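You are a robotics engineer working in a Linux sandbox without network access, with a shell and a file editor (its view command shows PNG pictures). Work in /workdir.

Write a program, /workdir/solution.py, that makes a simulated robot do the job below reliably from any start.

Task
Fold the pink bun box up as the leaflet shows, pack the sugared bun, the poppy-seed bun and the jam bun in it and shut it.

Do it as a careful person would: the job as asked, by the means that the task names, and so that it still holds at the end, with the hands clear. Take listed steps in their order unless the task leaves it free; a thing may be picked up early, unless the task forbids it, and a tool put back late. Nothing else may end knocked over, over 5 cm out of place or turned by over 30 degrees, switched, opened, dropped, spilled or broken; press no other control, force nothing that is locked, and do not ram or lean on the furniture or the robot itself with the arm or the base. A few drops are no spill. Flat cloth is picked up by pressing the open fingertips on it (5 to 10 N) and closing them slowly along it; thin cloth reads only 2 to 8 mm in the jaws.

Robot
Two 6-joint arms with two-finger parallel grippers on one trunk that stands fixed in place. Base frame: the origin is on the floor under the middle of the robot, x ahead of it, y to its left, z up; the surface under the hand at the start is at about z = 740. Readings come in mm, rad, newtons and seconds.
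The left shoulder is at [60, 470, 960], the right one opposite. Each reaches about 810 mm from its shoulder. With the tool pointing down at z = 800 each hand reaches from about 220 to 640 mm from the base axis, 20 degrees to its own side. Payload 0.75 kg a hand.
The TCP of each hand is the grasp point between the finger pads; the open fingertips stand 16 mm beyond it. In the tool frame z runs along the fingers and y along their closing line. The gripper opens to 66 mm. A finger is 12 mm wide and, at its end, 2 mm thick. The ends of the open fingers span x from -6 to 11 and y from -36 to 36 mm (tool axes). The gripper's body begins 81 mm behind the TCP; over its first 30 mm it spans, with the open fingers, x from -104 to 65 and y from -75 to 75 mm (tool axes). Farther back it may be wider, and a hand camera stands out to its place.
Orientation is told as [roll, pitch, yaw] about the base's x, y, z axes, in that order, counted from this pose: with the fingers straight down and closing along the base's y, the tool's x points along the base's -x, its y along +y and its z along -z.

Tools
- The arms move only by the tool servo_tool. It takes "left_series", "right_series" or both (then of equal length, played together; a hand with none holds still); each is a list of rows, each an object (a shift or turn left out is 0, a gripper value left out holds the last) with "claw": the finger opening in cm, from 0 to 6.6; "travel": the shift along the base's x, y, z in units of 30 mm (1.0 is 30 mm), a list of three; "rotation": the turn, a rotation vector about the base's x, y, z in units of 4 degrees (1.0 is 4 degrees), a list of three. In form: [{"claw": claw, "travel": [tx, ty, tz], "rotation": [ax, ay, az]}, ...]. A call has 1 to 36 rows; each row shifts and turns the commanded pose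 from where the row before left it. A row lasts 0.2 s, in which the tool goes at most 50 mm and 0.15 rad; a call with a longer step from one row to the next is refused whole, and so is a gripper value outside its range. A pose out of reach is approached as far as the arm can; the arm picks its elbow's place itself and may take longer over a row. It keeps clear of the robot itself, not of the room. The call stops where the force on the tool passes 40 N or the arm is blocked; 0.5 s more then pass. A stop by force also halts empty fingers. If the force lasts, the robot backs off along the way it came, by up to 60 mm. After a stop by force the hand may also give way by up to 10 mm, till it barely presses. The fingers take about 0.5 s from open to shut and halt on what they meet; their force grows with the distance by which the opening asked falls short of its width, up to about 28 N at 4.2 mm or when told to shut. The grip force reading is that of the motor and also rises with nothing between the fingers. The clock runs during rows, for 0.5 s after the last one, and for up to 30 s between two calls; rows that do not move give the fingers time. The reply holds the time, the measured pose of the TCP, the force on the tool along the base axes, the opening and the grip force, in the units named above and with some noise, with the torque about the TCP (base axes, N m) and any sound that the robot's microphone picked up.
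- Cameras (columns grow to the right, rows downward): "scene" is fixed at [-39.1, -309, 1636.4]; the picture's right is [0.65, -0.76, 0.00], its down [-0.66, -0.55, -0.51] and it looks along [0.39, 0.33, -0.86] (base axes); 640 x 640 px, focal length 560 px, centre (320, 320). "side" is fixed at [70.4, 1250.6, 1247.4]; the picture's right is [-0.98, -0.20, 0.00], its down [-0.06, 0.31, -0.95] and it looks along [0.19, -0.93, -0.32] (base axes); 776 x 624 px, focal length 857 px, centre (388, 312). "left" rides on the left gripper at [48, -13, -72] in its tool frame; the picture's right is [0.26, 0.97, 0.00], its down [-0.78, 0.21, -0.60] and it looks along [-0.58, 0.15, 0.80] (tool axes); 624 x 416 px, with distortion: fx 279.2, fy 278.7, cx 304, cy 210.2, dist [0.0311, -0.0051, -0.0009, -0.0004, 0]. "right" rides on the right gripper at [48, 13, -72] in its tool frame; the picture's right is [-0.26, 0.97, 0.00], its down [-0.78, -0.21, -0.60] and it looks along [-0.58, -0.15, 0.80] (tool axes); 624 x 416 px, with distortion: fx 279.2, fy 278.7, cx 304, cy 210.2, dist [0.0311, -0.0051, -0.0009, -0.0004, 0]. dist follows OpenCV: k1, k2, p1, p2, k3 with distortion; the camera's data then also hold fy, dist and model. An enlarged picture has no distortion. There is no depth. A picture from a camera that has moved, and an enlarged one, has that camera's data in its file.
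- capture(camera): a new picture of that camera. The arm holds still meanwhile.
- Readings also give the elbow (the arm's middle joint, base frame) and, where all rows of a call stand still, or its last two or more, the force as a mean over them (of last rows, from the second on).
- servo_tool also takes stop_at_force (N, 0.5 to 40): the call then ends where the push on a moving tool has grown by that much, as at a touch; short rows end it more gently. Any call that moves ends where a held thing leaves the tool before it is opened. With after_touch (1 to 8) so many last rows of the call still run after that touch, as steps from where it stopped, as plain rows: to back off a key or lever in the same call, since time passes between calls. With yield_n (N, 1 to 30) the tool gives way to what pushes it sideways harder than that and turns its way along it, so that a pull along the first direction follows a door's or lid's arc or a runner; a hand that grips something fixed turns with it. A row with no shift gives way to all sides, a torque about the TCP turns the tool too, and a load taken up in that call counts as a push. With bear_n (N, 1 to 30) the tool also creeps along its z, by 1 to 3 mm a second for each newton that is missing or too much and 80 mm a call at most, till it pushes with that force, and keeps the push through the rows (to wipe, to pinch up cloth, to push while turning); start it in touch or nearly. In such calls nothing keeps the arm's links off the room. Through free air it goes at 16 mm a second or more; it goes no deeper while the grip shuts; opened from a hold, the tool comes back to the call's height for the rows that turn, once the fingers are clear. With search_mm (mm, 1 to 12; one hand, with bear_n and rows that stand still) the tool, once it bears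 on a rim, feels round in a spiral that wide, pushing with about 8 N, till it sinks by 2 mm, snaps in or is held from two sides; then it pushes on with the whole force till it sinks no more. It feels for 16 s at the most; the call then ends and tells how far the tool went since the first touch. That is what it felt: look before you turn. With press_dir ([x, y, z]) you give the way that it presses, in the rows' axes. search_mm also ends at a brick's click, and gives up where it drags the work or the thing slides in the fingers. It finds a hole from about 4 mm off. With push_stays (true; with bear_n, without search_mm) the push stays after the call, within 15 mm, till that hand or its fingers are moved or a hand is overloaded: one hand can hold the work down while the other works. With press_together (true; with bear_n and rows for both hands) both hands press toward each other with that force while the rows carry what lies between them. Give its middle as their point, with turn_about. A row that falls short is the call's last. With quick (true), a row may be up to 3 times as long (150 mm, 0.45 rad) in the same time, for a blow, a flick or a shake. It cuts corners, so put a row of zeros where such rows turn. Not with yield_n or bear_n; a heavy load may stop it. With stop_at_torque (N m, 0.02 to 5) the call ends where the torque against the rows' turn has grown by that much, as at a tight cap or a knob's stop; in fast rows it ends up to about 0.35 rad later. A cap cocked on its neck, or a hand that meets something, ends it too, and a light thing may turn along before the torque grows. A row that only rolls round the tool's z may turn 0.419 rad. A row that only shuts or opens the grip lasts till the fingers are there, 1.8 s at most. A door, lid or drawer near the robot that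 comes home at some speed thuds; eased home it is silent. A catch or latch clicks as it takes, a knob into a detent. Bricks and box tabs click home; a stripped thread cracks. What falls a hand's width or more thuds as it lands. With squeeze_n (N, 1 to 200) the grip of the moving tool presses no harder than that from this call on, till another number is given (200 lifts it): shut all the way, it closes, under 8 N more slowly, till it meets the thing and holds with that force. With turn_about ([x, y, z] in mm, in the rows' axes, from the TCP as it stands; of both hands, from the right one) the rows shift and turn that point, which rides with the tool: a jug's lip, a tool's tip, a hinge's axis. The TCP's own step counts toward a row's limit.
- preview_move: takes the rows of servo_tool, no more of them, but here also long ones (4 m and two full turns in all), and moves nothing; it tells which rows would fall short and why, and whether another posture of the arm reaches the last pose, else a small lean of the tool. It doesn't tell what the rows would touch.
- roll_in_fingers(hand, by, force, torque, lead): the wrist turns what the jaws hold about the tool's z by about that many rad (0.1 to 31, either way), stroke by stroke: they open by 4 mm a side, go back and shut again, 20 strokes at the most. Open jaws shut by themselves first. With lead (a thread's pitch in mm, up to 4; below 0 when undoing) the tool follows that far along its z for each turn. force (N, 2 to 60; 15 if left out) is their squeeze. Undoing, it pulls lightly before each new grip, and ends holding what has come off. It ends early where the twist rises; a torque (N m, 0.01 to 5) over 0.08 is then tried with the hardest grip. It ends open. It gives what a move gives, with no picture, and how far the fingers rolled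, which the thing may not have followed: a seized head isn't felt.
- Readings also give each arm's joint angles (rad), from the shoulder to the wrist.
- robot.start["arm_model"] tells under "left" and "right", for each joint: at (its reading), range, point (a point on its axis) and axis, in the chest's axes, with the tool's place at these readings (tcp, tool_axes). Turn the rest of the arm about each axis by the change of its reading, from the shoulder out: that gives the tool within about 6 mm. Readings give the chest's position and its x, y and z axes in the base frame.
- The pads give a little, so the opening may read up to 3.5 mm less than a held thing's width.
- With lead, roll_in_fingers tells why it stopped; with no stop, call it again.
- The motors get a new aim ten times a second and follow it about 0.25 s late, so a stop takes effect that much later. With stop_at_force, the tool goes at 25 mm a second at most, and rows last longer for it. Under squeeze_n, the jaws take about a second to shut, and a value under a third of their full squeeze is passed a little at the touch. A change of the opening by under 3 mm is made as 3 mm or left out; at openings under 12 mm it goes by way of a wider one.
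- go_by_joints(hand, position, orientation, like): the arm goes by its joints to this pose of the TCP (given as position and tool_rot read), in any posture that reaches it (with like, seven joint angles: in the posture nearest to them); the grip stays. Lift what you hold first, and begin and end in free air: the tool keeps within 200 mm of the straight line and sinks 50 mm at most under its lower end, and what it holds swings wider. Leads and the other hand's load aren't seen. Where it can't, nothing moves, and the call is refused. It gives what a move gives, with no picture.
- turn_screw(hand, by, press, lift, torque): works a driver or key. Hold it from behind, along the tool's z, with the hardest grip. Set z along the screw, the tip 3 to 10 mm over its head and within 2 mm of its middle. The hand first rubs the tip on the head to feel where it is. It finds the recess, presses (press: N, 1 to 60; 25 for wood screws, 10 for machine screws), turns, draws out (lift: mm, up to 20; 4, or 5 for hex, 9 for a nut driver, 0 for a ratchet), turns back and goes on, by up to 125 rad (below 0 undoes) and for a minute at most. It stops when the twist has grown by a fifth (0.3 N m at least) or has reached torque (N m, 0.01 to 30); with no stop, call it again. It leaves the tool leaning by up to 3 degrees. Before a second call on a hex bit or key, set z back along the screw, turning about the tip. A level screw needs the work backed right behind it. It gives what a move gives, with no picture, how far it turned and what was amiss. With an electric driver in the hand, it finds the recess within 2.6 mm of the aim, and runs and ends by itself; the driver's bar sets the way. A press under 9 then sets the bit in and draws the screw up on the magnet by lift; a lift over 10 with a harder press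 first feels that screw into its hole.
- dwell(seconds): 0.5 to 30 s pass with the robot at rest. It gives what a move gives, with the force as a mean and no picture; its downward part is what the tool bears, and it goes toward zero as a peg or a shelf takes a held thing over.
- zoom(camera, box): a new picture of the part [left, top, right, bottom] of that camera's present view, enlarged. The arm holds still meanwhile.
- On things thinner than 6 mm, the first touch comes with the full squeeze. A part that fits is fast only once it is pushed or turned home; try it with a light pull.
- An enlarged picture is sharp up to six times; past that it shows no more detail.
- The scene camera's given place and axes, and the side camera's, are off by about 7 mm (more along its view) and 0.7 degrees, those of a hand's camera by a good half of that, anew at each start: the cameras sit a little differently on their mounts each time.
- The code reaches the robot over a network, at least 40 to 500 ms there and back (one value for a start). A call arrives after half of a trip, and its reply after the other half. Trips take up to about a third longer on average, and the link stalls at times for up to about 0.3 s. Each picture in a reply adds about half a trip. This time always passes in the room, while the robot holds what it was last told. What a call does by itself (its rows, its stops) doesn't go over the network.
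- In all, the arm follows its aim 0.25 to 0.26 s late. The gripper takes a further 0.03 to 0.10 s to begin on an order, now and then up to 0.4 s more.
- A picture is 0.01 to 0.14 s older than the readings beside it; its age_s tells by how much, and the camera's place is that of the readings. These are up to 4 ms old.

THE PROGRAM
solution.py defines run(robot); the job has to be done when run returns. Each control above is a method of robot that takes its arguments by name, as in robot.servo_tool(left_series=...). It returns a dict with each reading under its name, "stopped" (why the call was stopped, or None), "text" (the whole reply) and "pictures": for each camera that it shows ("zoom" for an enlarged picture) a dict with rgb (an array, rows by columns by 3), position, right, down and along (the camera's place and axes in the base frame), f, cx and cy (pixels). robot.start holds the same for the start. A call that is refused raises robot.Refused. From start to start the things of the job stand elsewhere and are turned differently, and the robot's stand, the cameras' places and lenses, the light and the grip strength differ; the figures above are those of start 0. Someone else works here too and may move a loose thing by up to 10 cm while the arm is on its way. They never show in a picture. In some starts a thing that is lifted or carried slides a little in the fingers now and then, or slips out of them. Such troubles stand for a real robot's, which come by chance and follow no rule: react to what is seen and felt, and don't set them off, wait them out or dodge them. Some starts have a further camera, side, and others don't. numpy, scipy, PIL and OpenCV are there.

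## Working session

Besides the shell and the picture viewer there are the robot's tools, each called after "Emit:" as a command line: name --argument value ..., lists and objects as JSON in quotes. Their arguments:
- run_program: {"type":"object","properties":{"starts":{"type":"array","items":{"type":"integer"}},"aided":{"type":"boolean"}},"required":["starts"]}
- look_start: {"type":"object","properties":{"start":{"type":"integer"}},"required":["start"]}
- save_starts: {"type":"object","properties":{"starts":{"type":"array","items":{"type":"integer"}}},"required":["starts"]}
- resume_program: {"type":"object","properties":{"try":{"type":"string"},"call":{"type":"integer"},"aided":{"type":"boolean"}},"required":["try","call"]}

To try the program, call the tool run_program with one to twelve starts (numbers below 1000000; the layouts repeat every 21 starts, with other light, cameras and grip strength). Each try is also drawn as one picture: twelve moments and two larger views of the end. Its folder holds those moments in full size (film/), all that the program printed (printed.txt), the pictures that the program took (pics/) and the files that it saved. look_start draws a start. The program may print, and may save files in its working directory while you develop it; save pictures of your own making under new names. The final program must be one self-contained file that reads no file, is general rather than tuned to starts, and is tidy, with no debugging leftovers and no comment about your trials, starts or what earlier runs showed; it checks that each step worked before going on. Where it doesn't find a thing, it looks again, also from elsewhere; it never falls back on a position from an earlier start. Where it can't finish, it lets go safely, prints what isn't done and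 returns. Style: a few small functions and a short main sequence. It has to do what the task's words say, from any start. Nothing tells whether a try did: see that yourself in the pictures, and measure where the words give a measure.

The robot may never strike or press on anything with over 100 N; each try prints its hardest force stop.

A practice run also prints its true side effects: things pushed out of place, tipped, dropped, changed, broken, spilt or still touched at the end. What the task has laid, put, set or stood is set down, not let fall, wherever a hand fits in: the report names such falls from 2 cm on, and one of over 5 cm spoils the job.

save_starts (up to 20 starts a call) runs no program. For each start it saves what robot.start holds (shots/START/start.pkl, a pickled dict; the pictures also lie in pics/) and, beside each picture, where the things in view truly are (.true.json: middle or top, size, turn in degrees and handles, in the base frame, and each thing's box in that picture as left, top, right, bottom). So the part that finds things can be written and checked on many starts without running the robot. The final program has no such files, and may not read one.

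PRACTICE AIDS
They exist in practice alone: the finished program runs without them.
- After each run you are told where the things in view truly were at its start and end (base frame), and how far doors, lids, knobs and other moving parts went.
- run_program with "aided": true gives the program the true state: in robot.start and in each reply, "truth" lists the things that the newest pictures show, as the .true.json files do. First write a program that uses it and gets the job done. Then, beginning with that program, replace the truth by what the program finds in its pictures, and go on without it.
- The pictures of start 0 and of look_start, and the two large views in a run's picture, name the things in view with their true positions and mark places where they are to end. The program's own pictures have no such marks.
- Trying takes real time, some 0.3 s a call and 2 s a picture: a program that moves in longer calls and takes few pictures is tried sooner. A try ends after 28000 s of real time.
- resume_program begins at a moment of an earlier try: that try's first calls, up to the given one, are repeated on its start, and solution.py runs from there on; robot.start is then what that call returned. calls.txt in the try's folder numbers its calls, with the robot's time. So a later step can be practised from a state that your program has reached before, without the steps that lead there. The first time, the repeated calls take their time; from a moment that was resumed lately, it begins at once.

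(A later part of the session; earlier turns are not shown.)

```bash
cd /workdir && sed -n 760,1260p final.py
```

```text
            self.move({name: self.above(name, self.arms[name].goal).moved(claw=66)}, step=40)
            self.hands.place(name, Pose(tip, DOWNWARD))

    def let_go(self, name, claw=34, back=90):
        """Take the push off, open the fingers if they are shut, and draw them out."""
        goal = self.arms[name].goal
        if goal.push.any():
            self.move({name: goal.moved()})
        if goal.claw < 10:
            self.hands.grip(name, max(claw, self.arms[name].width + 8))
        if goal.tip[2] < self.box.surface()[:, 2].max() + 25:
            goal = self.arms[name].goal
            self.move({name: [goal.drawn_back(3), self.drawn_in(name, goal.drawn_back(back))]})

    def park(self, *names):
        for name in sorted(names, key=lambda name: self.arms[name].goal.claw < 20):
            self.let_go(name)
            self.station(name, vec(270, 400 * SIDES[name], 1020))

    def first_in_reach(self, name, paths):
        """The index of the first of the paths that the arm can follow."""
        for index, path in enumerate(paths):
            if self.arms[name].reaches([path[0].drawn_back(70), *path]):
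                return index
        raise Trouble(f'the {name} hand cannot reach its work')

    def look(self, name):
        return self.eyes.track(self.eyes.shoot(name))

    def locate(self, name):
        """Look at the box from a hand and from afar, and search for it if it is not where it was."""
        before, pictures = self.box.place, []
        for camera in (name, 'scene'):
            pictures.append(self.eyes.shoot(camera))
            if self.eyes.track(pictures[-1]):
                return
        self.eyes.search(pictures, 112, 40)
        if not any([self.eyes.track(picture) for picture in pictures[::-1]]):
            raise Trouble('the box is not to be seen')
        if (np.abs(self.box.place - before) > (15, 15, 8)).any():
            raise Trouble('the box was moved')

    def check(self, name, crease, expected, least):
        """See that a crease has stayed folded."""
        self.eyes.expect(crease, expected, 7)
        self.eyes.loosen(2, 1)
        pictures = [self.eyes.shoot(camera) for camera in dict.fromkeys((name, 'scene'))]
        self.eyes.gauge(pictures, crease)
        if not any([self.eyes.track(picture) for picture in pictures]) or self.box.angles[crease] < least:
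            raise Trouble(f'the {crease} does not stay folded')

    def review(self, creases):
        """Find the box and some of its folds afresh."""
        self.station('left', vec(*LOOKOUTS['left'][0]))
        pictures = [self.eyes.shoot('left'), self.eyes.shoot('scene')]
        self.eyes.loosen(8, 4)
        if not any([self.eyes.track(picture) for picture in pictures]):
            self.eyes.search(pictures, 112, 40)
        for crease in creases * 2:
            self.eyes.expect(crease, self.box.angles[crease], 6)
            self.eyes.gauge(pictures, crease)
        self.eyes.loosen(4, 2)
        self.locate('left')
        self.park('left')


def survey(rig):
    """Find the blank, and look at it from several sides with each hand to learn where the hands truly are."""
    eyes = rig.eyes
    eyes.x[PLACE] = 380, 150, 0
    for name in SIDES:
        rig.station(name, vec(*LOOKOUTS[name][0]))
    pictures = [eyes.shoot(camera) for camera in ('left', 'right', 'scene')]
    if not all([eyes.find_fingers(picture, 66) for picture in pictures[:2]]):
        raise Trouble('the hand cameras do not show the fingers')
    eyes.search(pictures, 256, 64)
    if not any([eyes.track(picture) for picture in pictures]):
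        raise Trouble('the blank is not to be seen')
    for name in SIDES:
        rig.park(OTHER[name])
        look_around(rig, name)
    buns = np.array(list(find_buns(rig, BUN_PLACES).values()))
    ahead = np.clip(rig.box.surface()[:, 0].min() + 60, 353, 360)
    rig.flat_place = roomiest([(ahead, y, 0) for y in np.linspace(176 + (ahead - 353) * 0.7, 210, 8)], rig.box, buns)
    rig.packing_place = roomiest([(345, 50, 0), (341, 58, 0), (338, 66, 0)], rig.box.folded(dict.fromkeys(UPRIGHT, 90)), buns)


def look_around(rig, name):
    arm, seen = rig.arms[name], 0
    for x, y, height, swing, lean in ((-90, 0, 170, -25, 10), (-40, 90, 110, -60, 0), (-60, -60, 90, 3, 25),
                                      (-100, 20, 60, -25, 0), (60, 40, 130, -35, -15)):
        spot = vec(max(rig.box.place[0], 340) + x, rig.box.place[1] + y * arm.side, TABLE + height)
        out = unit((spot - arm.shoulder) * [1, 1, 0])
        views = [Pose(spot - out * back, about(np.cross(out, UP), lean + min(back / 4, 20)) @ about(UP, swing * arm.side) @ DOWNWARD, 66)
                 for back in range(0, 400, 20)]
        view = next((view for view in views if arm.reaches([arm.goal, arm.goal.toward(view, 0.5), view])), None)
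        if view:
            rig.move({name: view}, step=45, turn=8)
            seen += rig.look(name)
    if seen < 3:
        raise Trouble(f'the {name} hand does not see the blank')


UPRIGHT = ('front', 'back', 'right outer', 'right top', 'right inner', 'right front ear', 'right back ear')


def roomiest(places, box, buns):
    """The first place at which the box keeps well clear of the buns, or else the one with the most room."""
    def room(place):
        return min(85, np.linalg.norm(Box(place, box.angles).surface()[:, None, :2] - buns[:, :2], axis=2).min())

    return vec(*max(places, key=room))


def pressing(box, name, u, v, swing=0):
    """The pose in which a hand presses on the flat card, leaning to its own side."""
    inward = between(-SIDES[name] * box.v, box.u, swing)
    return Pose(box.at(u, v * SIDES[name], CARD + 2.7), aim(between(-UP, inward, 33), inward), 14)


def hold(rig, name, u):
    """Press the base on the table."""
    poses = [[pressing(rig.box, name, u, *spot)] for spot in ((76, 0), (86, 0), (92, 8), (94, 18))]
    pose, = poses[rig.first_in_reach(name, poses)]
    rig.travel(name, pose.moved(UP * 6))
    rig.move({name: pose.moved(push=-UP * 26)}, step=3)


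DRAG_SPOTS = [(30, 84, 0), (30, 84, -25), (30, 84, 25), (30, 135, 0), (20, 135, 25), (0, 200, 0), (0, 200, 25), (-30, 205, 35),
              (30, 0, 0), (30, 0, -25)]


def drag(rig, place, push=7):
    """Slide the blank to a place with a hand on either end."""
    start, spots = rig.box, {}
    for name in SIDES:
        paths = [[pressing(box, name, *spot) for box in (start, Box(place, start.angles))] for spot in DRAG_SPOTS]
        spots[name] = DRAG_SPOTS[rig.first_in_reach(name, paths)]
        rig.approach(name, pressing(start, name, *spots[name]).moved(UP * 20))

    def poses(where, height, force):
        return {name: pressing(Box(where, start.angles), name, *spot).moved(UP * height, push=-UP * force)
                for name, spot in spots.items()}

    def line():
        left, right = (arm.pose().tip for arm in rig.arms.values())
        return (left + right) / 2, np.degrees(np.arctan2(*(left - right)[1::-1]))

    start = rig.box
    rig.hands.settle(poses(start.place, 6, 0))
    rig.move(poses(start.place, 0, push), step=3)
    (middle, heading), reached, target = line(), start.place, place
    for _ in range(3):
        way = [poses(reached + (target - reached) * k / 6, 0, push) for k in range(1, 7)]
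        rig.move({name: [step[name] for step in way] for name in spots}, step=8, turn=2)
        now, turn = line()[0], line()[1] - heading
        reached = np.r_[(now + about(UP, turn) @ (start.origin - middle))[:2], start.place[2] + turn]
        rig.eyes.forget(PLACE, vec(8, 8, 4), reached)
        target = target + (place - reached) * 0.8
        if (np.abs(place - reached) < (5, 5, 2)).all() or not all(
                rig.arms[name].reaches([pose]) for name, pose in poses(target, 0, 0).items()):
            break
    rig.move(poses(reached, 8, 0))
    rig.move({name: pose.drawn_back(90) for name, pose in poses(reached, 8, 0).items()})
    for name in SIDES:
        rig.locate(name)
    rig.park(*SIDES)


def wall_grip(box, side, claw):
    """The pose in which a hand has a locked side wall between its fingers."""
    return Pose(box.at(-12, 102.8 * SIDES[side], 42), aim(between(-UP, box.u, 15), -box.u), claw)


def take_wall(rig, name, side, push=0):
    rig.approach(name, wall_grip(rig.box, side, 50).drawn_back(50), 30)
    pose = wall_grip(rig.box, side, 40)
    rig.hands.settle({name: pose})
    rig.hands.grip(name, 0)
    rig.move({name: pose.moved(claw=0, push=-UP * push)})


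def carry(rig, place):
    """Slide the box to a place by a locked wall, with the left hand if that reaches."""
    side = 'left' if 'left' in rig.locked else 'right'
    ends = [wall_grip(box, side, 0).drawn_back(far) for far in (80, 0) for box in (rig.box, Box(place, rig.box.angles))]
    name = 'left' if side == 'left' or rig.arms['left'].reaches(ends) else 'right'
    take_wall(rig, name, side)
    start = rig.box
    path = [wall_grip(Box(start.place + (place - start.place) * k / 4, start.angles), side, 0) for k in range(1, 5)]
    rig.hands.settle({name: path}, step=10, turn=3)
    rig.eyes.forget(PLACE, vec(4, 4, 3), place)
    rig.let_go(name, 40, 70)
    rig.locate(name)
    rig.park(name)


def arrange(rig, slide, place, within):
    """Bring the box to a working place, unless it is near enough. After trouble it has to be nearer."""
    for share in (0.5 if rig.trouble else 1, 1, 1, 1, 1):
        if (np.abs(rig.box.place - place) < vec(*within) * share).all():
            return
        slide(rig, place)
    raise Trouble('the box does not slide into place')


# ---------------------------------------------------------------- folding

# For each flap that lies on the table: where its edge is taken, which way the hand's bulk faces, how far it is rocked.
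EDGES = {'left back ear': ((79, 151.8), vec(1, 0, 0), 38), 'right back ear': ((79, -151.8), vec(1, 0, 0), 38),
         'right inner': ((-28, -232.8), vec(1, 0, 0), 35), 'front': ((-114.7, 22), vec(0, 1, 0), 28),
         'left inner': ((-6, 231), vec(-1, 0, 0), 30)}


def pinch_path(box, crease, tilt):
    """One pad finds a flat flap's edge while the other fingertip presses on the card; then the hand rocks back."""
    edge, bulk, top = EDGES[crease]
    out, bulk = box.R @ PANELS[crease][2], box.R @ bulk

    def tilted(angle):
        return between(out, UP, angle) * 33, aim(between(-UP, out, angle), bulk)

    def finding(angle, gap, height=0, down=0, inward=0):
        half, R = tilted(angle)
        return Pose(box.at(*edge, height) + out * gap - half, R, 66, -UP * down - out * inward)

    def rocking(angle):
        half, R = tilted(angle)
        return Pose(box.at(*edge, CARD) - out * 67 + half, R, 52, -UP * 22)

    return ([finding(-4, 4, 12), finding(-4, 4, 5), finding(-4, 3, 0, 3), finding(-4, -1, 0, 3, 2),
             finding(tilt, -1, 0, 3, 1), finding(tilt, -1, 0, 22)],
            [rocking(angle) for angle in np.arange(tilt + 0.5, 3, 0.5)], [rocking(angle) for angle in np.linspace(6, top, 5)])


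def raised(box, crease):
    return box.angles[crease] > 0.3 * EDGES[crease][2] - 2


def pinch_up(rig, crease):
    """Raise a flap's edge off the table, unless it stands off it already."""
    arm, top = rig.arms['left'], EDGES[crease][2]
    for tilt in (-1.2, -0.6, -1.8, -1.2):
        if raised(rig.box, crease):
            return
        rig.approach('left', pinch_path(rig.box, crease, tilt)[0][0], 25)
        find, lift, rock = pinch_path(rig.box, crease, tilt)
        rig.hands.settle({'left': find[1]})
        rig.move({'left': find[2:]}, step=2)
        rig.hands.grip('left', 52, 6)
        rig.move({'left': lift}, may_stop=True)
        held = arm.width > 56
        if held:
            rig.move({'left': rock}, turn=4, may_stop=True, squeeze_n=12)
            rig.hands.wait(2)
        rig.move({'left': arm.goal.moved(push=-UP * 5)}, may_stop=True)
        rig.hands.grip('left', 66)
        rig.move({'left': [arm.goal.moved(UP * 8 + rig.box.R @ PANELS[crease][2] * 8), find[0].moved(UP * 40)]})
        rig.eyes.expect(crease, held * (top * 0.55 - 4), 6)
        rig.eyes.loosen(4, 2)
        rig.locate('left')
    if not raised(rig.box, crease):
        raise Trouble(f'the {crease} does not come up')


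def sweep_path(box, crease, end, leans, pitch):
    """One pad takes a flap's raised edge along and lays the flap over."""
    (_, at, out, _), (edge, bulk, _) = PANELS[crease], EDGES[crease]
    length, start = (vec(*edge, 0) - at) @ out, min(box.angles[crease], 45)
    hinge, out, bulk = box.at(*(edge - out[:2] * length), CARD / 2), box.R @ out, box.R @ bulk
    below = min((length * sind(start) - 0.5) / sind(84 - leans[0]), 0.3 * length)

    def pad(angle, gap=0, press=0, height=0):
        lean = np.interp(angle, (50, 178), leans)
        R = aim(between(between(-UP, -out, lean), bulk, pitch), bulk)
        outer, along = R[:, 1] * np.sign(R[:, 1] @ out), between(out, UP, angle)
        depth = np.interp(angle, (50 - leans[0], 80 - leans[0], 178), (below, 0.3 * length, 0.42 * length))
        point = hinge + along * length - between(out, UP, max(angle, 84 - lean)) * depth + out * gap
        point[2] = max(point[2], TABLE + 4.9 * abs(R[2, 0]) + 2.3 * abs(outer[2]) + CARD * 2 * angle / 180) + height
        claw = np.interp(angle, (90, 140), (66, 36))
        return Pose(point - outer * claw / 2, R, claw, -along * press)

    return [pad(start, 7, 0, 10), pad(start, 6)] + [pad(a, 0, np.interp(a, (40, 70), (3, 0))) for a in np.linspace(start, end, 14)]


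SWEEP_LEANS = (((2, 2), 0), ((2, 30), 0), ((14, 30), 0), ((14, 30), 20), ((20, 45), 22), ((28, 48), 30))


def sweep_over(rig, name, crease, end, seconds, options):
    """Fold a flap far over while the other hand holds the base, so that it springs back to upright."""
    pinch_up(rig, crease)
    rig.park(name)
    hold(rig, OTHER[name], 26)
    choice = options[rig.first_in_reach(name, [sweep_path(rig.box, crease, end, *option) for option in options])]
    path = sweep_path(rig.box, crease, end, *choice)
    rig.approach(name, path[0], then=path)
    path = sweep_path(rig.box, crease, end, *choice)
    rig.hands.settle({name: path[1]})
    rig.move({name: path[2:]}, step=8)
    rig.hands.wait(seconds)
    rig.move({name: [pose.moved(UP * 3) for pose in path[:6:-1]] + [path[6].moved(UP * 50)]}, step=15)
    rig.check(name, crease, 88, 68)


def straddle(leading, trailing, R):
    """The pose with one pad at a point, and the other so far from it along the closing line (a vector)."""
    return Pose(leading + trailing / 2, R, np.linalg.norm(trailing))


def roll_path(hinge, out, inward, fingers, bulk, radius):
    """One finger sweeps a standing flap round its crease while the other backs the panel that bears it."""
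    R = aim(fingers, bulk)
    path = []
    for angle in (-55, -20, 10, 40, 70, 100, 125, 145, 160, 168):
        point = between(out, inward, angle) * np.interp(angle, (100, 160), (radius, 29))
        behind = np.interp(angle, (100, 160, 176), (14, 4, 1))
        path.append(straddle(hinge + point, -inward * max(point @ inward + behind, 2), R))
    return path


def clamp_front(rig, name):
    """Take the standing front wall between the fingers and press it on the table."""
    def pose():
        box = rig.box
        inward, wall = -SIDES[name] * box.v, between(-box.u, UP, box.angles['front'])
        return Pose(box.on('front', -53.5 - 36, 58 * SIDES[name]), aim(between(-wall, inward, 33), inward), 30)

    rig.approach(name, pose().drawn_back(45))
    rig.hands.settle({name: pose()})
    rig.hands.grip(name, 0)
    rig.move({name: pose().moved(claw=0, push=-UP * 10)})


def ear_path(box, side, lean):
    out, front = box.v * SIDES[side], box.turns[NAMES.index('front')]
    return roll_path(box.on('front', -53.5 - 28, 103.5 * SIDES[side]), out, front[:, 2], between(front[:, 0], -out, lean), -out, 29)


def roll_ear(rig, side):
    lean = (28, 38)[rig.first_in_reach(side, [ear_path(rig.box, side, lean) for lean in (28, 38)])]
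    rig.approach(side, ear_path(rig.box, side, lean)[0].drawn_back(45))
    path = ear_path(rig.box, side, lean)
    rig.hands.settle({side: path[0]})
    rig.move({side: path[1:]}, step=10)
    rig.move({side: [path[-1].moved(rig.box.u * 20, 66), path[-1].moved(rig.box.u * 20 + UP * 60, 66)]})
    rig.check(side, f'{side} front ear', 92, 70)


def crank_pose(box, angle):
    """The jaws hold the left back ear and carry it round the back wall's crease, pressing the box on the table."""
    point = box.folded({'back': angle, 'left back ear': 90}).on('left back ear', 53.5 + 9, 103.5 + 40)
    R = aim(between(-UP, box.u, np.interp(angle, (0, 56, 75), (-32, 24, 26))), -box.u)
    down, back = np.interp(angle, (0, 8, 30, 60), (12, 22, 12, 9)), np.interp(angle, (0, 8, 30), (0, 4, 0))
    return Pose(point, R, 0, -UP * down - box.u * back)


def raise_back(rig):
    """Stand the back wall up and keep it so."""
    start = max(rig.box.angles['back'], 0)
    rig.approach('left', crank_pose(rig.box, start).moved(UP * 45, 50), 15)
    box, angle = rig.box, 89
    path = [crank_pose(box, a) for a in np.linspace(start, angle, 12)]
    rig.hands.settle({'left': [path[0].moved(UP * 30, 36), path[0].moved(claw=30)]})
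    rig.hands.grip('left', 0)
    rig.move({'left': path}, step=4)
    rig.eyes.expect('left back ear', 90, 3)
    rig.check('scene', 'back', 88, 70)
    for _ in range(3):
        short = 89.5 - rig.box.angles['back']
        if abs(short) < 1.2:
            return
        angle += short
        rig.move({'left': crank_pose(box, angle)})
        rig.eyes.expect('back', 89.5, 3)
        rig.look('scene')


# The outer fingertip (outward from the side wall's crease, height), the opening's pitch, and the push down.
INNER_SWEEP = [(138, 16, 0, 0), (137, 3, 0, 0), (125, 3, 0, 0), (121, 15, 0, 0), (114, 30, 3, 0), (99, 45, 6, 0), (83, 49, 8, 0),
               (68, 48, 12, 0), (51, 43, 16, 0), (39, 31, 18, 0), (33, 17, 18, 0), (31, 7, 18, 2)]


def inner_path(box, side):
    out = box.v * SIDES[side]
    return [Pose(box.at(6, 105.7 * SIDES[side], height) + out * far, aim(between(between(-UP, -out, 25), box.u, pitch), box.u),
                 0, -UP * down) for far, height, pitch, down in INNER_SWEEP]


def crease_inner(rig, side):
    """Lay the inner wall over, so that it stays standing."""
    path = inner_path(rig.box, side)
    rig.approach(side, path[0].moved(UP * 60, 66), 30, path)
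    path = inner_path(rig.box, side)
    rig.hands.settle({side: [path[0].moved(UP * 30), path[1]]})
    rig.move({side: path[2:]}, step=8, turn=4)
    rig.hands.wait(5)
    rig.move({side: [pose.moved() for pose in path[-2:5:-1]] + [path[6].moved(UP * 50, 66)]}, step=12)
    rig.eyes.expect(f'{side} top', 9, 2)
    rig.check(side, f'{side} inner', 92, 65)


def wall_pose(box, side, finger, u, far, height, lean, roll, yaw=0, down=0, inward=0):
    """The open hand comes from outside a side wall, with the corner of its upper (1) or lower (-1) finger at a point."""
    out = box.v * SIDES[side]
    ahead, along = between(-out, box.u, yaw), between(box.u, out, yaw)
    above = between(ahead, UP, lean)
    bulk = between(along, above, roll)
    corner = between(above, -along, roll) * 33 - bulk * 4.9 * min(roll / 20, 1)
    point = box.at(u, 105.7 * SIDES[side], height) + out * far
    return Pose(point - corner * finger, aim(between(-UP, ahead, lean), bulk), 66, -UP * down - out * inward)


def crease_outer(rig, side):
    """Wedge a fingertip under the outer wall's end and lift it once, so that it stays off the table."""
    def pose(angle, radius, press=0, down=0):
        far, height = radius * cosd(angle), level + radius * sind(angle)
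        return wall_pose(rig.box, side, -1, 6, far, height, 38, 0, 0, down + press * sind(angle), press * cosd(angle))

    level = 1.3
    rig.approach(side, pose(0, 78).moved(UP * 75), 10)
    rig.hands.settle({side: [pose(0, 76).moved(UP * 25), pose(0, 74).moved(UP * 3)]})
    rig.move({side: pose(0, 73, 0, 4)}, step=2)
    level += rig.arms[side].pose().tip[2] - pose(0, 73).tip[2]
    rig.move({side: [pose(0, 72, 3, 2), pose(0, 66, 5, 2)]}, step=1.5)
    rig.move({side: [pose(2, 66, 5), pose(6, 66, 5), pose(12, 66, 4)]}, step=2)
    rig.move({side: [pose(angle, 64, 3) for angle in range(22, 80, 11)]}, step=6)
    rig.hands.wait(1)
    rig.move({side: [pose(60, 66), pose(40, 72), pose(25, 85), pose(25, 85).moved(UP * 75)]}, step=12)
    rig.check(side, f'{side} outer', 30, 16)


# The outer wall's angle, the lower fingertip's distance from its crease, the hand's lean and roll.
WALL_RISE = [(18, 85, 54, 0), (18, 58, 54, 0), (30, 55, 57, 0), (40, 55, 57, 5), (50, 53, 57, 18), (60, 51, 60, 30),
             (70, 48, 64, 40), (80, 46, 67, 48), (90, 45, 70, 53)]


def rise_path(box, side):
    return [wall_pose(box, side, -1, 18, along * cosd(angle) + sind(angle), CARD / 2 + along * sind(angle) - cosd(angle), lean, roll)
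            for angle, along, lean, roll in WALL_RISE]


# The upper fingertip's place (outward from the crease, height), the hand's yaw, its push down and inward.
TOP_TOUCH = [(-8, 68, -1, 0, 0), (-8, 65, 0, 6, 0)]
TOP_BEND = [(-9, 65, 7, 12, 1), (-10, 64, 9, 17, 3), (-12, 63, 10, 20, 4), (-13, 62, 10, 24, 3), (-13, 61, 10, 28, 2)]
TOP_KEEP = [(-13, 63, 7, 14, 2), (-12, 64, 3, 9, 1)]
TOP_AFRESH = [(-11, 66, 2, 0, 0), (-11, 70, 2, 0, 0), (-11, 65, 2, 2, 0), (-11, 64, 2, 7, 1)]
TOP_LOCK = [(-11, 63, 4, 15, 3), (-12, 62, 7, 21, 3), (-12, 62, 9, 25, 2), (-13, 61, 10, 29, 1), (-13, 61, 10, 33, 1),
            (-13, 61, 10, 37, 1)]


def top_path(box, side, rows):
    """The upper finger's edge presses on the wall's top while the lower finger backs the wall."""
    return [wall_pose(box, side, 1, -38, far, height, 65, 60, *rest) for far, height, *rest in rows]


def home_path(box, side):
    """From inside the box, the shut fingers swing the inner wall down against the ears."""
    out = box.v * SIDES[side]
    R = aim(between(between(-UP, out, 40), box.u, 6), -box.u)
    return [Pose(box.at(3, 105.7 * SIDES[side], height) + out * far, R, 0, out * push) for far, height, push in
            ((-52, 90, 0), (-48, 64, 0), (-42, 42, 0), (-30, 26, 1), (-22, 20, 0), (-14, 14, 1), (-7, 12, 3), (-4, 12, 4))]


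def raise_wall(rig, side):
    """Stand the outer wall up and bend its top over the ears."""
    path = rise_path(rig.box, side)
    rig.approach(side, path[0].drawn_back(30).moved(UP * 30), 20, path + top_path(rig.box, side, TOP_BEND))
    path = rise_path(rig.box, side)
    rig.hands.settle({side: path[:2]}, step=10)
    rig.move({side: path[2:]}, step=6, turn=4)
    rig.move({side: top_path(rig.box, side, TOP_TOUCH + TOP_BEND)}, step=3, turn=4)
    rig.move({side: top_path(rig.box, side, TOP_KEEP)}, step=3)
    rig.eyes.expect(f'{side} outer', 88, 3)


def press_home(rig, side, path):
    """Press on the wall's top and on the inner wall until its tabs click into the base."""
    far, box = OTHER[side], rig.box
    rig.hands.clicked = False
    for _ in range(2):
        rig.move({side: top_path(box, side, TOP_AFRESH)}, step=3)
        rig.move({far: path[5:]}, step=3)
        for pose, pusher in zip(top_path(box, side, TOP_LOCK), (7, 7, 6, 5, 5, 5)):
            rig.move({side: pose, far: path[pusher]}, step=3, may_stop=True, stop_at_force=40)
            rig.hands.wait(1.5)
            if rig.hands.clicked:
                return
        rig.move({far: path[4], side: top_path(box, side, TOP_KEEP[-1:])}, step=5)


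def lock_wall(rig, side):
    far, inward = OTHER[side], -rig.box.v * SIDES[side]
    raise_wall(rig, side)
    rig.let_go(far)
    path = home_path(rig.box, side)
    rig.travel(far, path[0], 40, path)
    rig.move({far: path[1:5]}, step=6)
    press_home(rig, side, path)
    pusher, presser = rig.arms[far].goal.moved(inward * 25 + UP * 10), rig.arms[side].goal
    rig.move({far: [pusher, pusher.drawn_back(90), pusher.drawn_back(95).moved(claw=34)]})
    rig.move({side: [presser.moved(), presser.moved(UP * 15), presser.moved(UP * 15).drawn_back(60)]}, step=8)
```

```bash
cd /workdir; for s in 10 19 8 11 17 3; do echo "== $s"; grep -i -E "trouble|stopped|Not done|folded, packed" runs/091_start$s/printed.txt | cut -c1-260; done; cat lg.sh; cat tr.sh; cat dev/dbg.py
```

```text
== 10
== 19
== 8
== 11
== 17
== 3
#!/bin/bash
# lg.sh [runnumber]: logs of all starts of a run; only the last OK line of each streak
r=${1:-$(ls runs | sort | tail -1 | cut -c1-3)}
for d in runs/${r}*; do echo "## $d"; sed -E 's/ +/ /g; s/\.([] ])/\1/g; s/\[ /[/g; s/-0([] ])/0\1/g' $d/log.txt | grep -v "${X:-zzzz}" | awk -v all=${A:-0} '/^OK/&&!all{l=$0;next}{if(l)print l;l="";print}END{if(l)print l}' | cut -c1-${W:-190}; done
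#!/bin/bash
# tr.sh runfolder fromcall tocall
sed -E 's/ +/ /g; s/\.([] ])/\1/g; s/\[ /[/g; s/-0([] ])/0\1/g' runs/$1/trace.txt | awk -v a=$2 -v b=$3 '{if($1+0>0)c=$1+0} c>=a&&c<=b' | grep -v "${X:-<travel\|<park\|station}" | sed -E "s/ (${D:-zz})\??=-?[0-9]+//g" | cut -c1-${W:-220}


# ---------------------------------------------------------------- dev only
import pickle, time, sys, base64, traceback
from PIL import Image
np.set_printoptions(precision=0, suppress=True, linewidth=220)
LOG = open('log.txt', 'w'); TRACE = open('trace.txt', 'w')
def trace(*a): print(*a, file=TRACE, flush=True)
def log(*a): print(*a, file=LOG, flush=True); trace(*a)
QUIET = ('.png', 'stops so far', 'stopped in row', 'taken', 'joints allow', 'of its own')
SHORT = {'front wall': 'front', 'back wall': 'back', 'tuck flap': 'tuck'}
def ab(k): return ''.join(w[0] for w in k.split()) if ' ' in k else k
class Spy:
    def __init__(s, robot):
        s._r = robot; s.start = robot.start; s.Refused = robot.Refused; s.truth = {}; s.n = 0; s.calls = 0; s.t = 0; s.fresh = []; s.note(robot.start)
    def note(s, r):
        s.t = r.get('time', s.t)
        if 'truth' in r: s.fresh = []
        for t in r.get('truth', []):
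            k = t['name'].replace('pink bun box', '').strip() or 'box'
            k = SHORT.get(k, k).replace('outer wall', 'outer').replace('wall top', 'top').replace('inner wall', 'inner').replace('lid wing', 'wing')
            s.truth[k] = t; s.fresh.append(k)
        for l in r.get('text', '').split('\n'):
            if l.strip() and not l.startswith(('left_', 'right_', 'time', 'chest', 'truth', '[', '{')) and not any(w in l for w in QUIET) or any(w in l.lower() for w in ('click', 'sound', 'hear')): log('  TEXT', s.t, l[:200])
        if r.get('stopped'): (trace if 'as much as was asked' in r['stopped'] else log)('  STOP', s.calls, str(r['stopped'])[11:90], *(vec(*r[n + '_wrist_force']) for n in SIDES))
        if 'left_position' in r: s.last = r
        return r
    def __getattr__(s, k):
        def f(**kw):
            s.calls += 1
            return s.note(getattr(s._r, k)(**kw))
        return f
    def folds(s):
        b = s.truth.get('box')
        if not b: return ''
        return f"{vec(*b['centre'])} {b['yaw'] + 90:.0f} t{b['tilt']:.0f} " + ' '.join(f"{ab(k)}{'' if k in s.fresh else '?'}={s.truth[k]['now']:.0f}" for k in CREASES if k in s.truth and abs(s.truth[k]['now']) > 1.5)
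    def save(s, name, rgb):
        s.n += 1; Image.fromarray(rgb).save(f'v{s.n:02d}_{name}.png')
    def snap(s, name, p, half=200, cam='scene'):
        c = s.capture(camera=cam)['pictures'][cam]
        d = np.array(p) - c['position']; z = d @ c['along']; k = half * c['f'] / z; Hh, W = c['rgb'].shape[:2]
        u, v = c['cx'] + c['f'] * (d @ c['right']) / z, c['cy'] + c['f'] * (d @ c['down']) / z
        b = [int(max(0, u - k)), int(max(0, v - k * .75)), int(min(W, u + k)), int(min(Hh, v + k * .75))]
        s.save(name, s.zoom(camera=cam, box=b)['pictures']['zoom']['rgb'])
def overlay(E, pic):
    im = pic.rgb.copy(); box = E.box; view = E.view(pic)
    for i, (_, _, _, o) in enumerate(PANELS.values()):
        P = box.points(np.full(len(o), i), np.c_[o, np.zeros(len(o))])
        if ((P - view[0]) @ view[1][:, 2]).min() > 20: cv2.polylines(im, [np.round(pic.project(P, view) * 8).astype(np.int32)], True, (0, 255, 255), 1, cv2.LINE_AA, 3)
    return im
def where():
    f = sys._getframe(2); out = []
    while f and f.f_code.co_name != 'attempt':
        if f.f_code.co_name not in ('g', '<listcomp>'): out.append(f.f_code.co_name)
        f = f.f_back
    return '<'.join(out[:3])
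RIG = [None]
def errs(rig):
    T = rig.robot.truth; b = rig.box
    if 'box' not in T: return str(b.place) + ' ' + ' '.join(f'{ab(k)}={a:.0f}' for k, a in b.angles.items() if abs(a) > 3)
    return f"err{b.place - vec(*T['box']['centre'][:2], T['box']['yaw'] + 90)} " + ' '.join(f"{ab(k)}{a - T[k]['now']:+.0f}" for k, a in b.angles.items() if k in rig.robot.fresh and abs(a - T[k]['now']) > 3.5)
def st(tag, hs):
    rig = RIG[0]; b = rig.box; out = []
    for h in hs:
        a = rig.arms[h]; p = a.pose()
        out.append(f"{h[0]} tip{(p.tip - b.origin) @ b.R} off{(p.tip - a.goal.tip) @ b.R} F{a.force @ b.R} w{a.width}")
    trace(f' {rig.robot.calls} {tag}', *out, '|', rig.robot.folds())
def wrap(cls, name, after):
    f = getattr(cls, name)
    def g(self, *a, **kw):
        r = f(self, *a, **kw); after(self, r, where(), *a); return r
    setattr(cls, name, g)
wrap(Hands, 'move', lambda s, r, w, paths: st(w, paths))
wrap(Hands, 'grip', lambda s, r, w, name, *a: st('grip<' + w, [name]))
def after_track(s, r, w, pic, *a):
    (trace if r else log)(f'   {s.robot.calls} look<{w}', pic.camera, r, s.good, '/', s.shown, errs(RIG[0]))
    if not r and s.robot.n < 12: s.robot.save(f'{s.robot.calls}{pic.camera}', overlay(s, pic))
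wrap(Eyes, 'track', after_track)
wrap(Eyes, 'search', lambda s, r, w, *a: log('   search<' + w, s.box.place, errs(RIG[0])))
_init = Trouble.__init__
def t_init(self, *a):
    _init(self, *a); self.where = where()
Trouble.__init__ = t_init
_withdraw = withdraw
def withdraw(rig):
    e = sys.exc_info()[1]; log('  TROUBLE', rig.robot.calls, getattr(e, 'where', 'REFUSED'), str(e)[:150], '|', rig.robot.folds()); TROUBLES.append(e)
    if len(TROUBLES) < 4: rig.robot.snap('trouble', rig.box.at(0, 0, 70), 260)
    if len(TROUBLES) > MAX_TROUBLES: raise SystemError('too many')
    _withdraw(rig)
_see = see_bun
def see_bun(rig, kind, centre):
    r = _see(rig, kind, centre); T = rig.robot.truth.get(kind + ' bun'); t = vec(*T['centre']) if T else 0
    log('   bun', kind, t, 'coarse', centre - t, 'fine', None if r is None else r - t, 'inbox', (t - rig.box.origin) @ rig.box.R); return r
TROUBLES = []; MAX_TROUBLES = 4; UNTIL = None; RESUME = None; AFTER = lambda rig: None
def checkpoint(rig, i):
    state = dict(i=i, calls=rig.robot.calls, eyes={k: v for k, v in vars(rig.eyes).items() if k not in ('hands', 'robot')}, truth=rig.robot.truth, last={k: v for k, v in rig.robot.last.items() if k != 'pictures'},
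                 rig={k: v for k, v in vars(rig).items() if k not in ('hands', 'robot', 'arms', 'move', 'eyes', 'trouble')},
                 arms={n: {**vars(a), 'goal': vars(a.goal)} for n, a in rig.arms.items()})
    pickle.dump(state, open(f'ck_{i}.pkl', 'wb'))
def run(robot):
    robot = Spy(robot); first = 0
    if RESUME: state = pickle.loads(base64.b64decode(RESUME)); robot.start = state['last']
    rig = RIG[0] = Rig(robot)
    if RESUME:
        first = state['i'] + 1
        vars(rig.eyes).update(state['eyes']); vars(rig).update(state['rig']); rig.locked |= {s for s, k in (('right', 7), ('left', 10)) if first > k}; robot.calls = state['calls']; robot.truth = state['truth']
        for n, a in rig.arms.items(): vars(a).update(state['arms'][n]); a.goal = Pose(**a.goal)
    try:
        for i, (text, step, creases) in enumerate(steps()):
            if i < first: continue
            if not attempt(rig, step, creases): log('FAILED', i, text); break
            log(f'OK {i} c={robot.calls} t={robot.t:.0f}', robot.folds(), '|', errs(rig), *([rig.flat_place, rig.packing_place] if i == 0 else [])); checkpoint(rig, i)
            if i == UNTIL: break
        AFTER(rig)
    except Exception:
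        log(traceback.format_exc()[-600:] if not isinstance(sys.exc_info()[1], SystemError) else 'GAVE UP')
```

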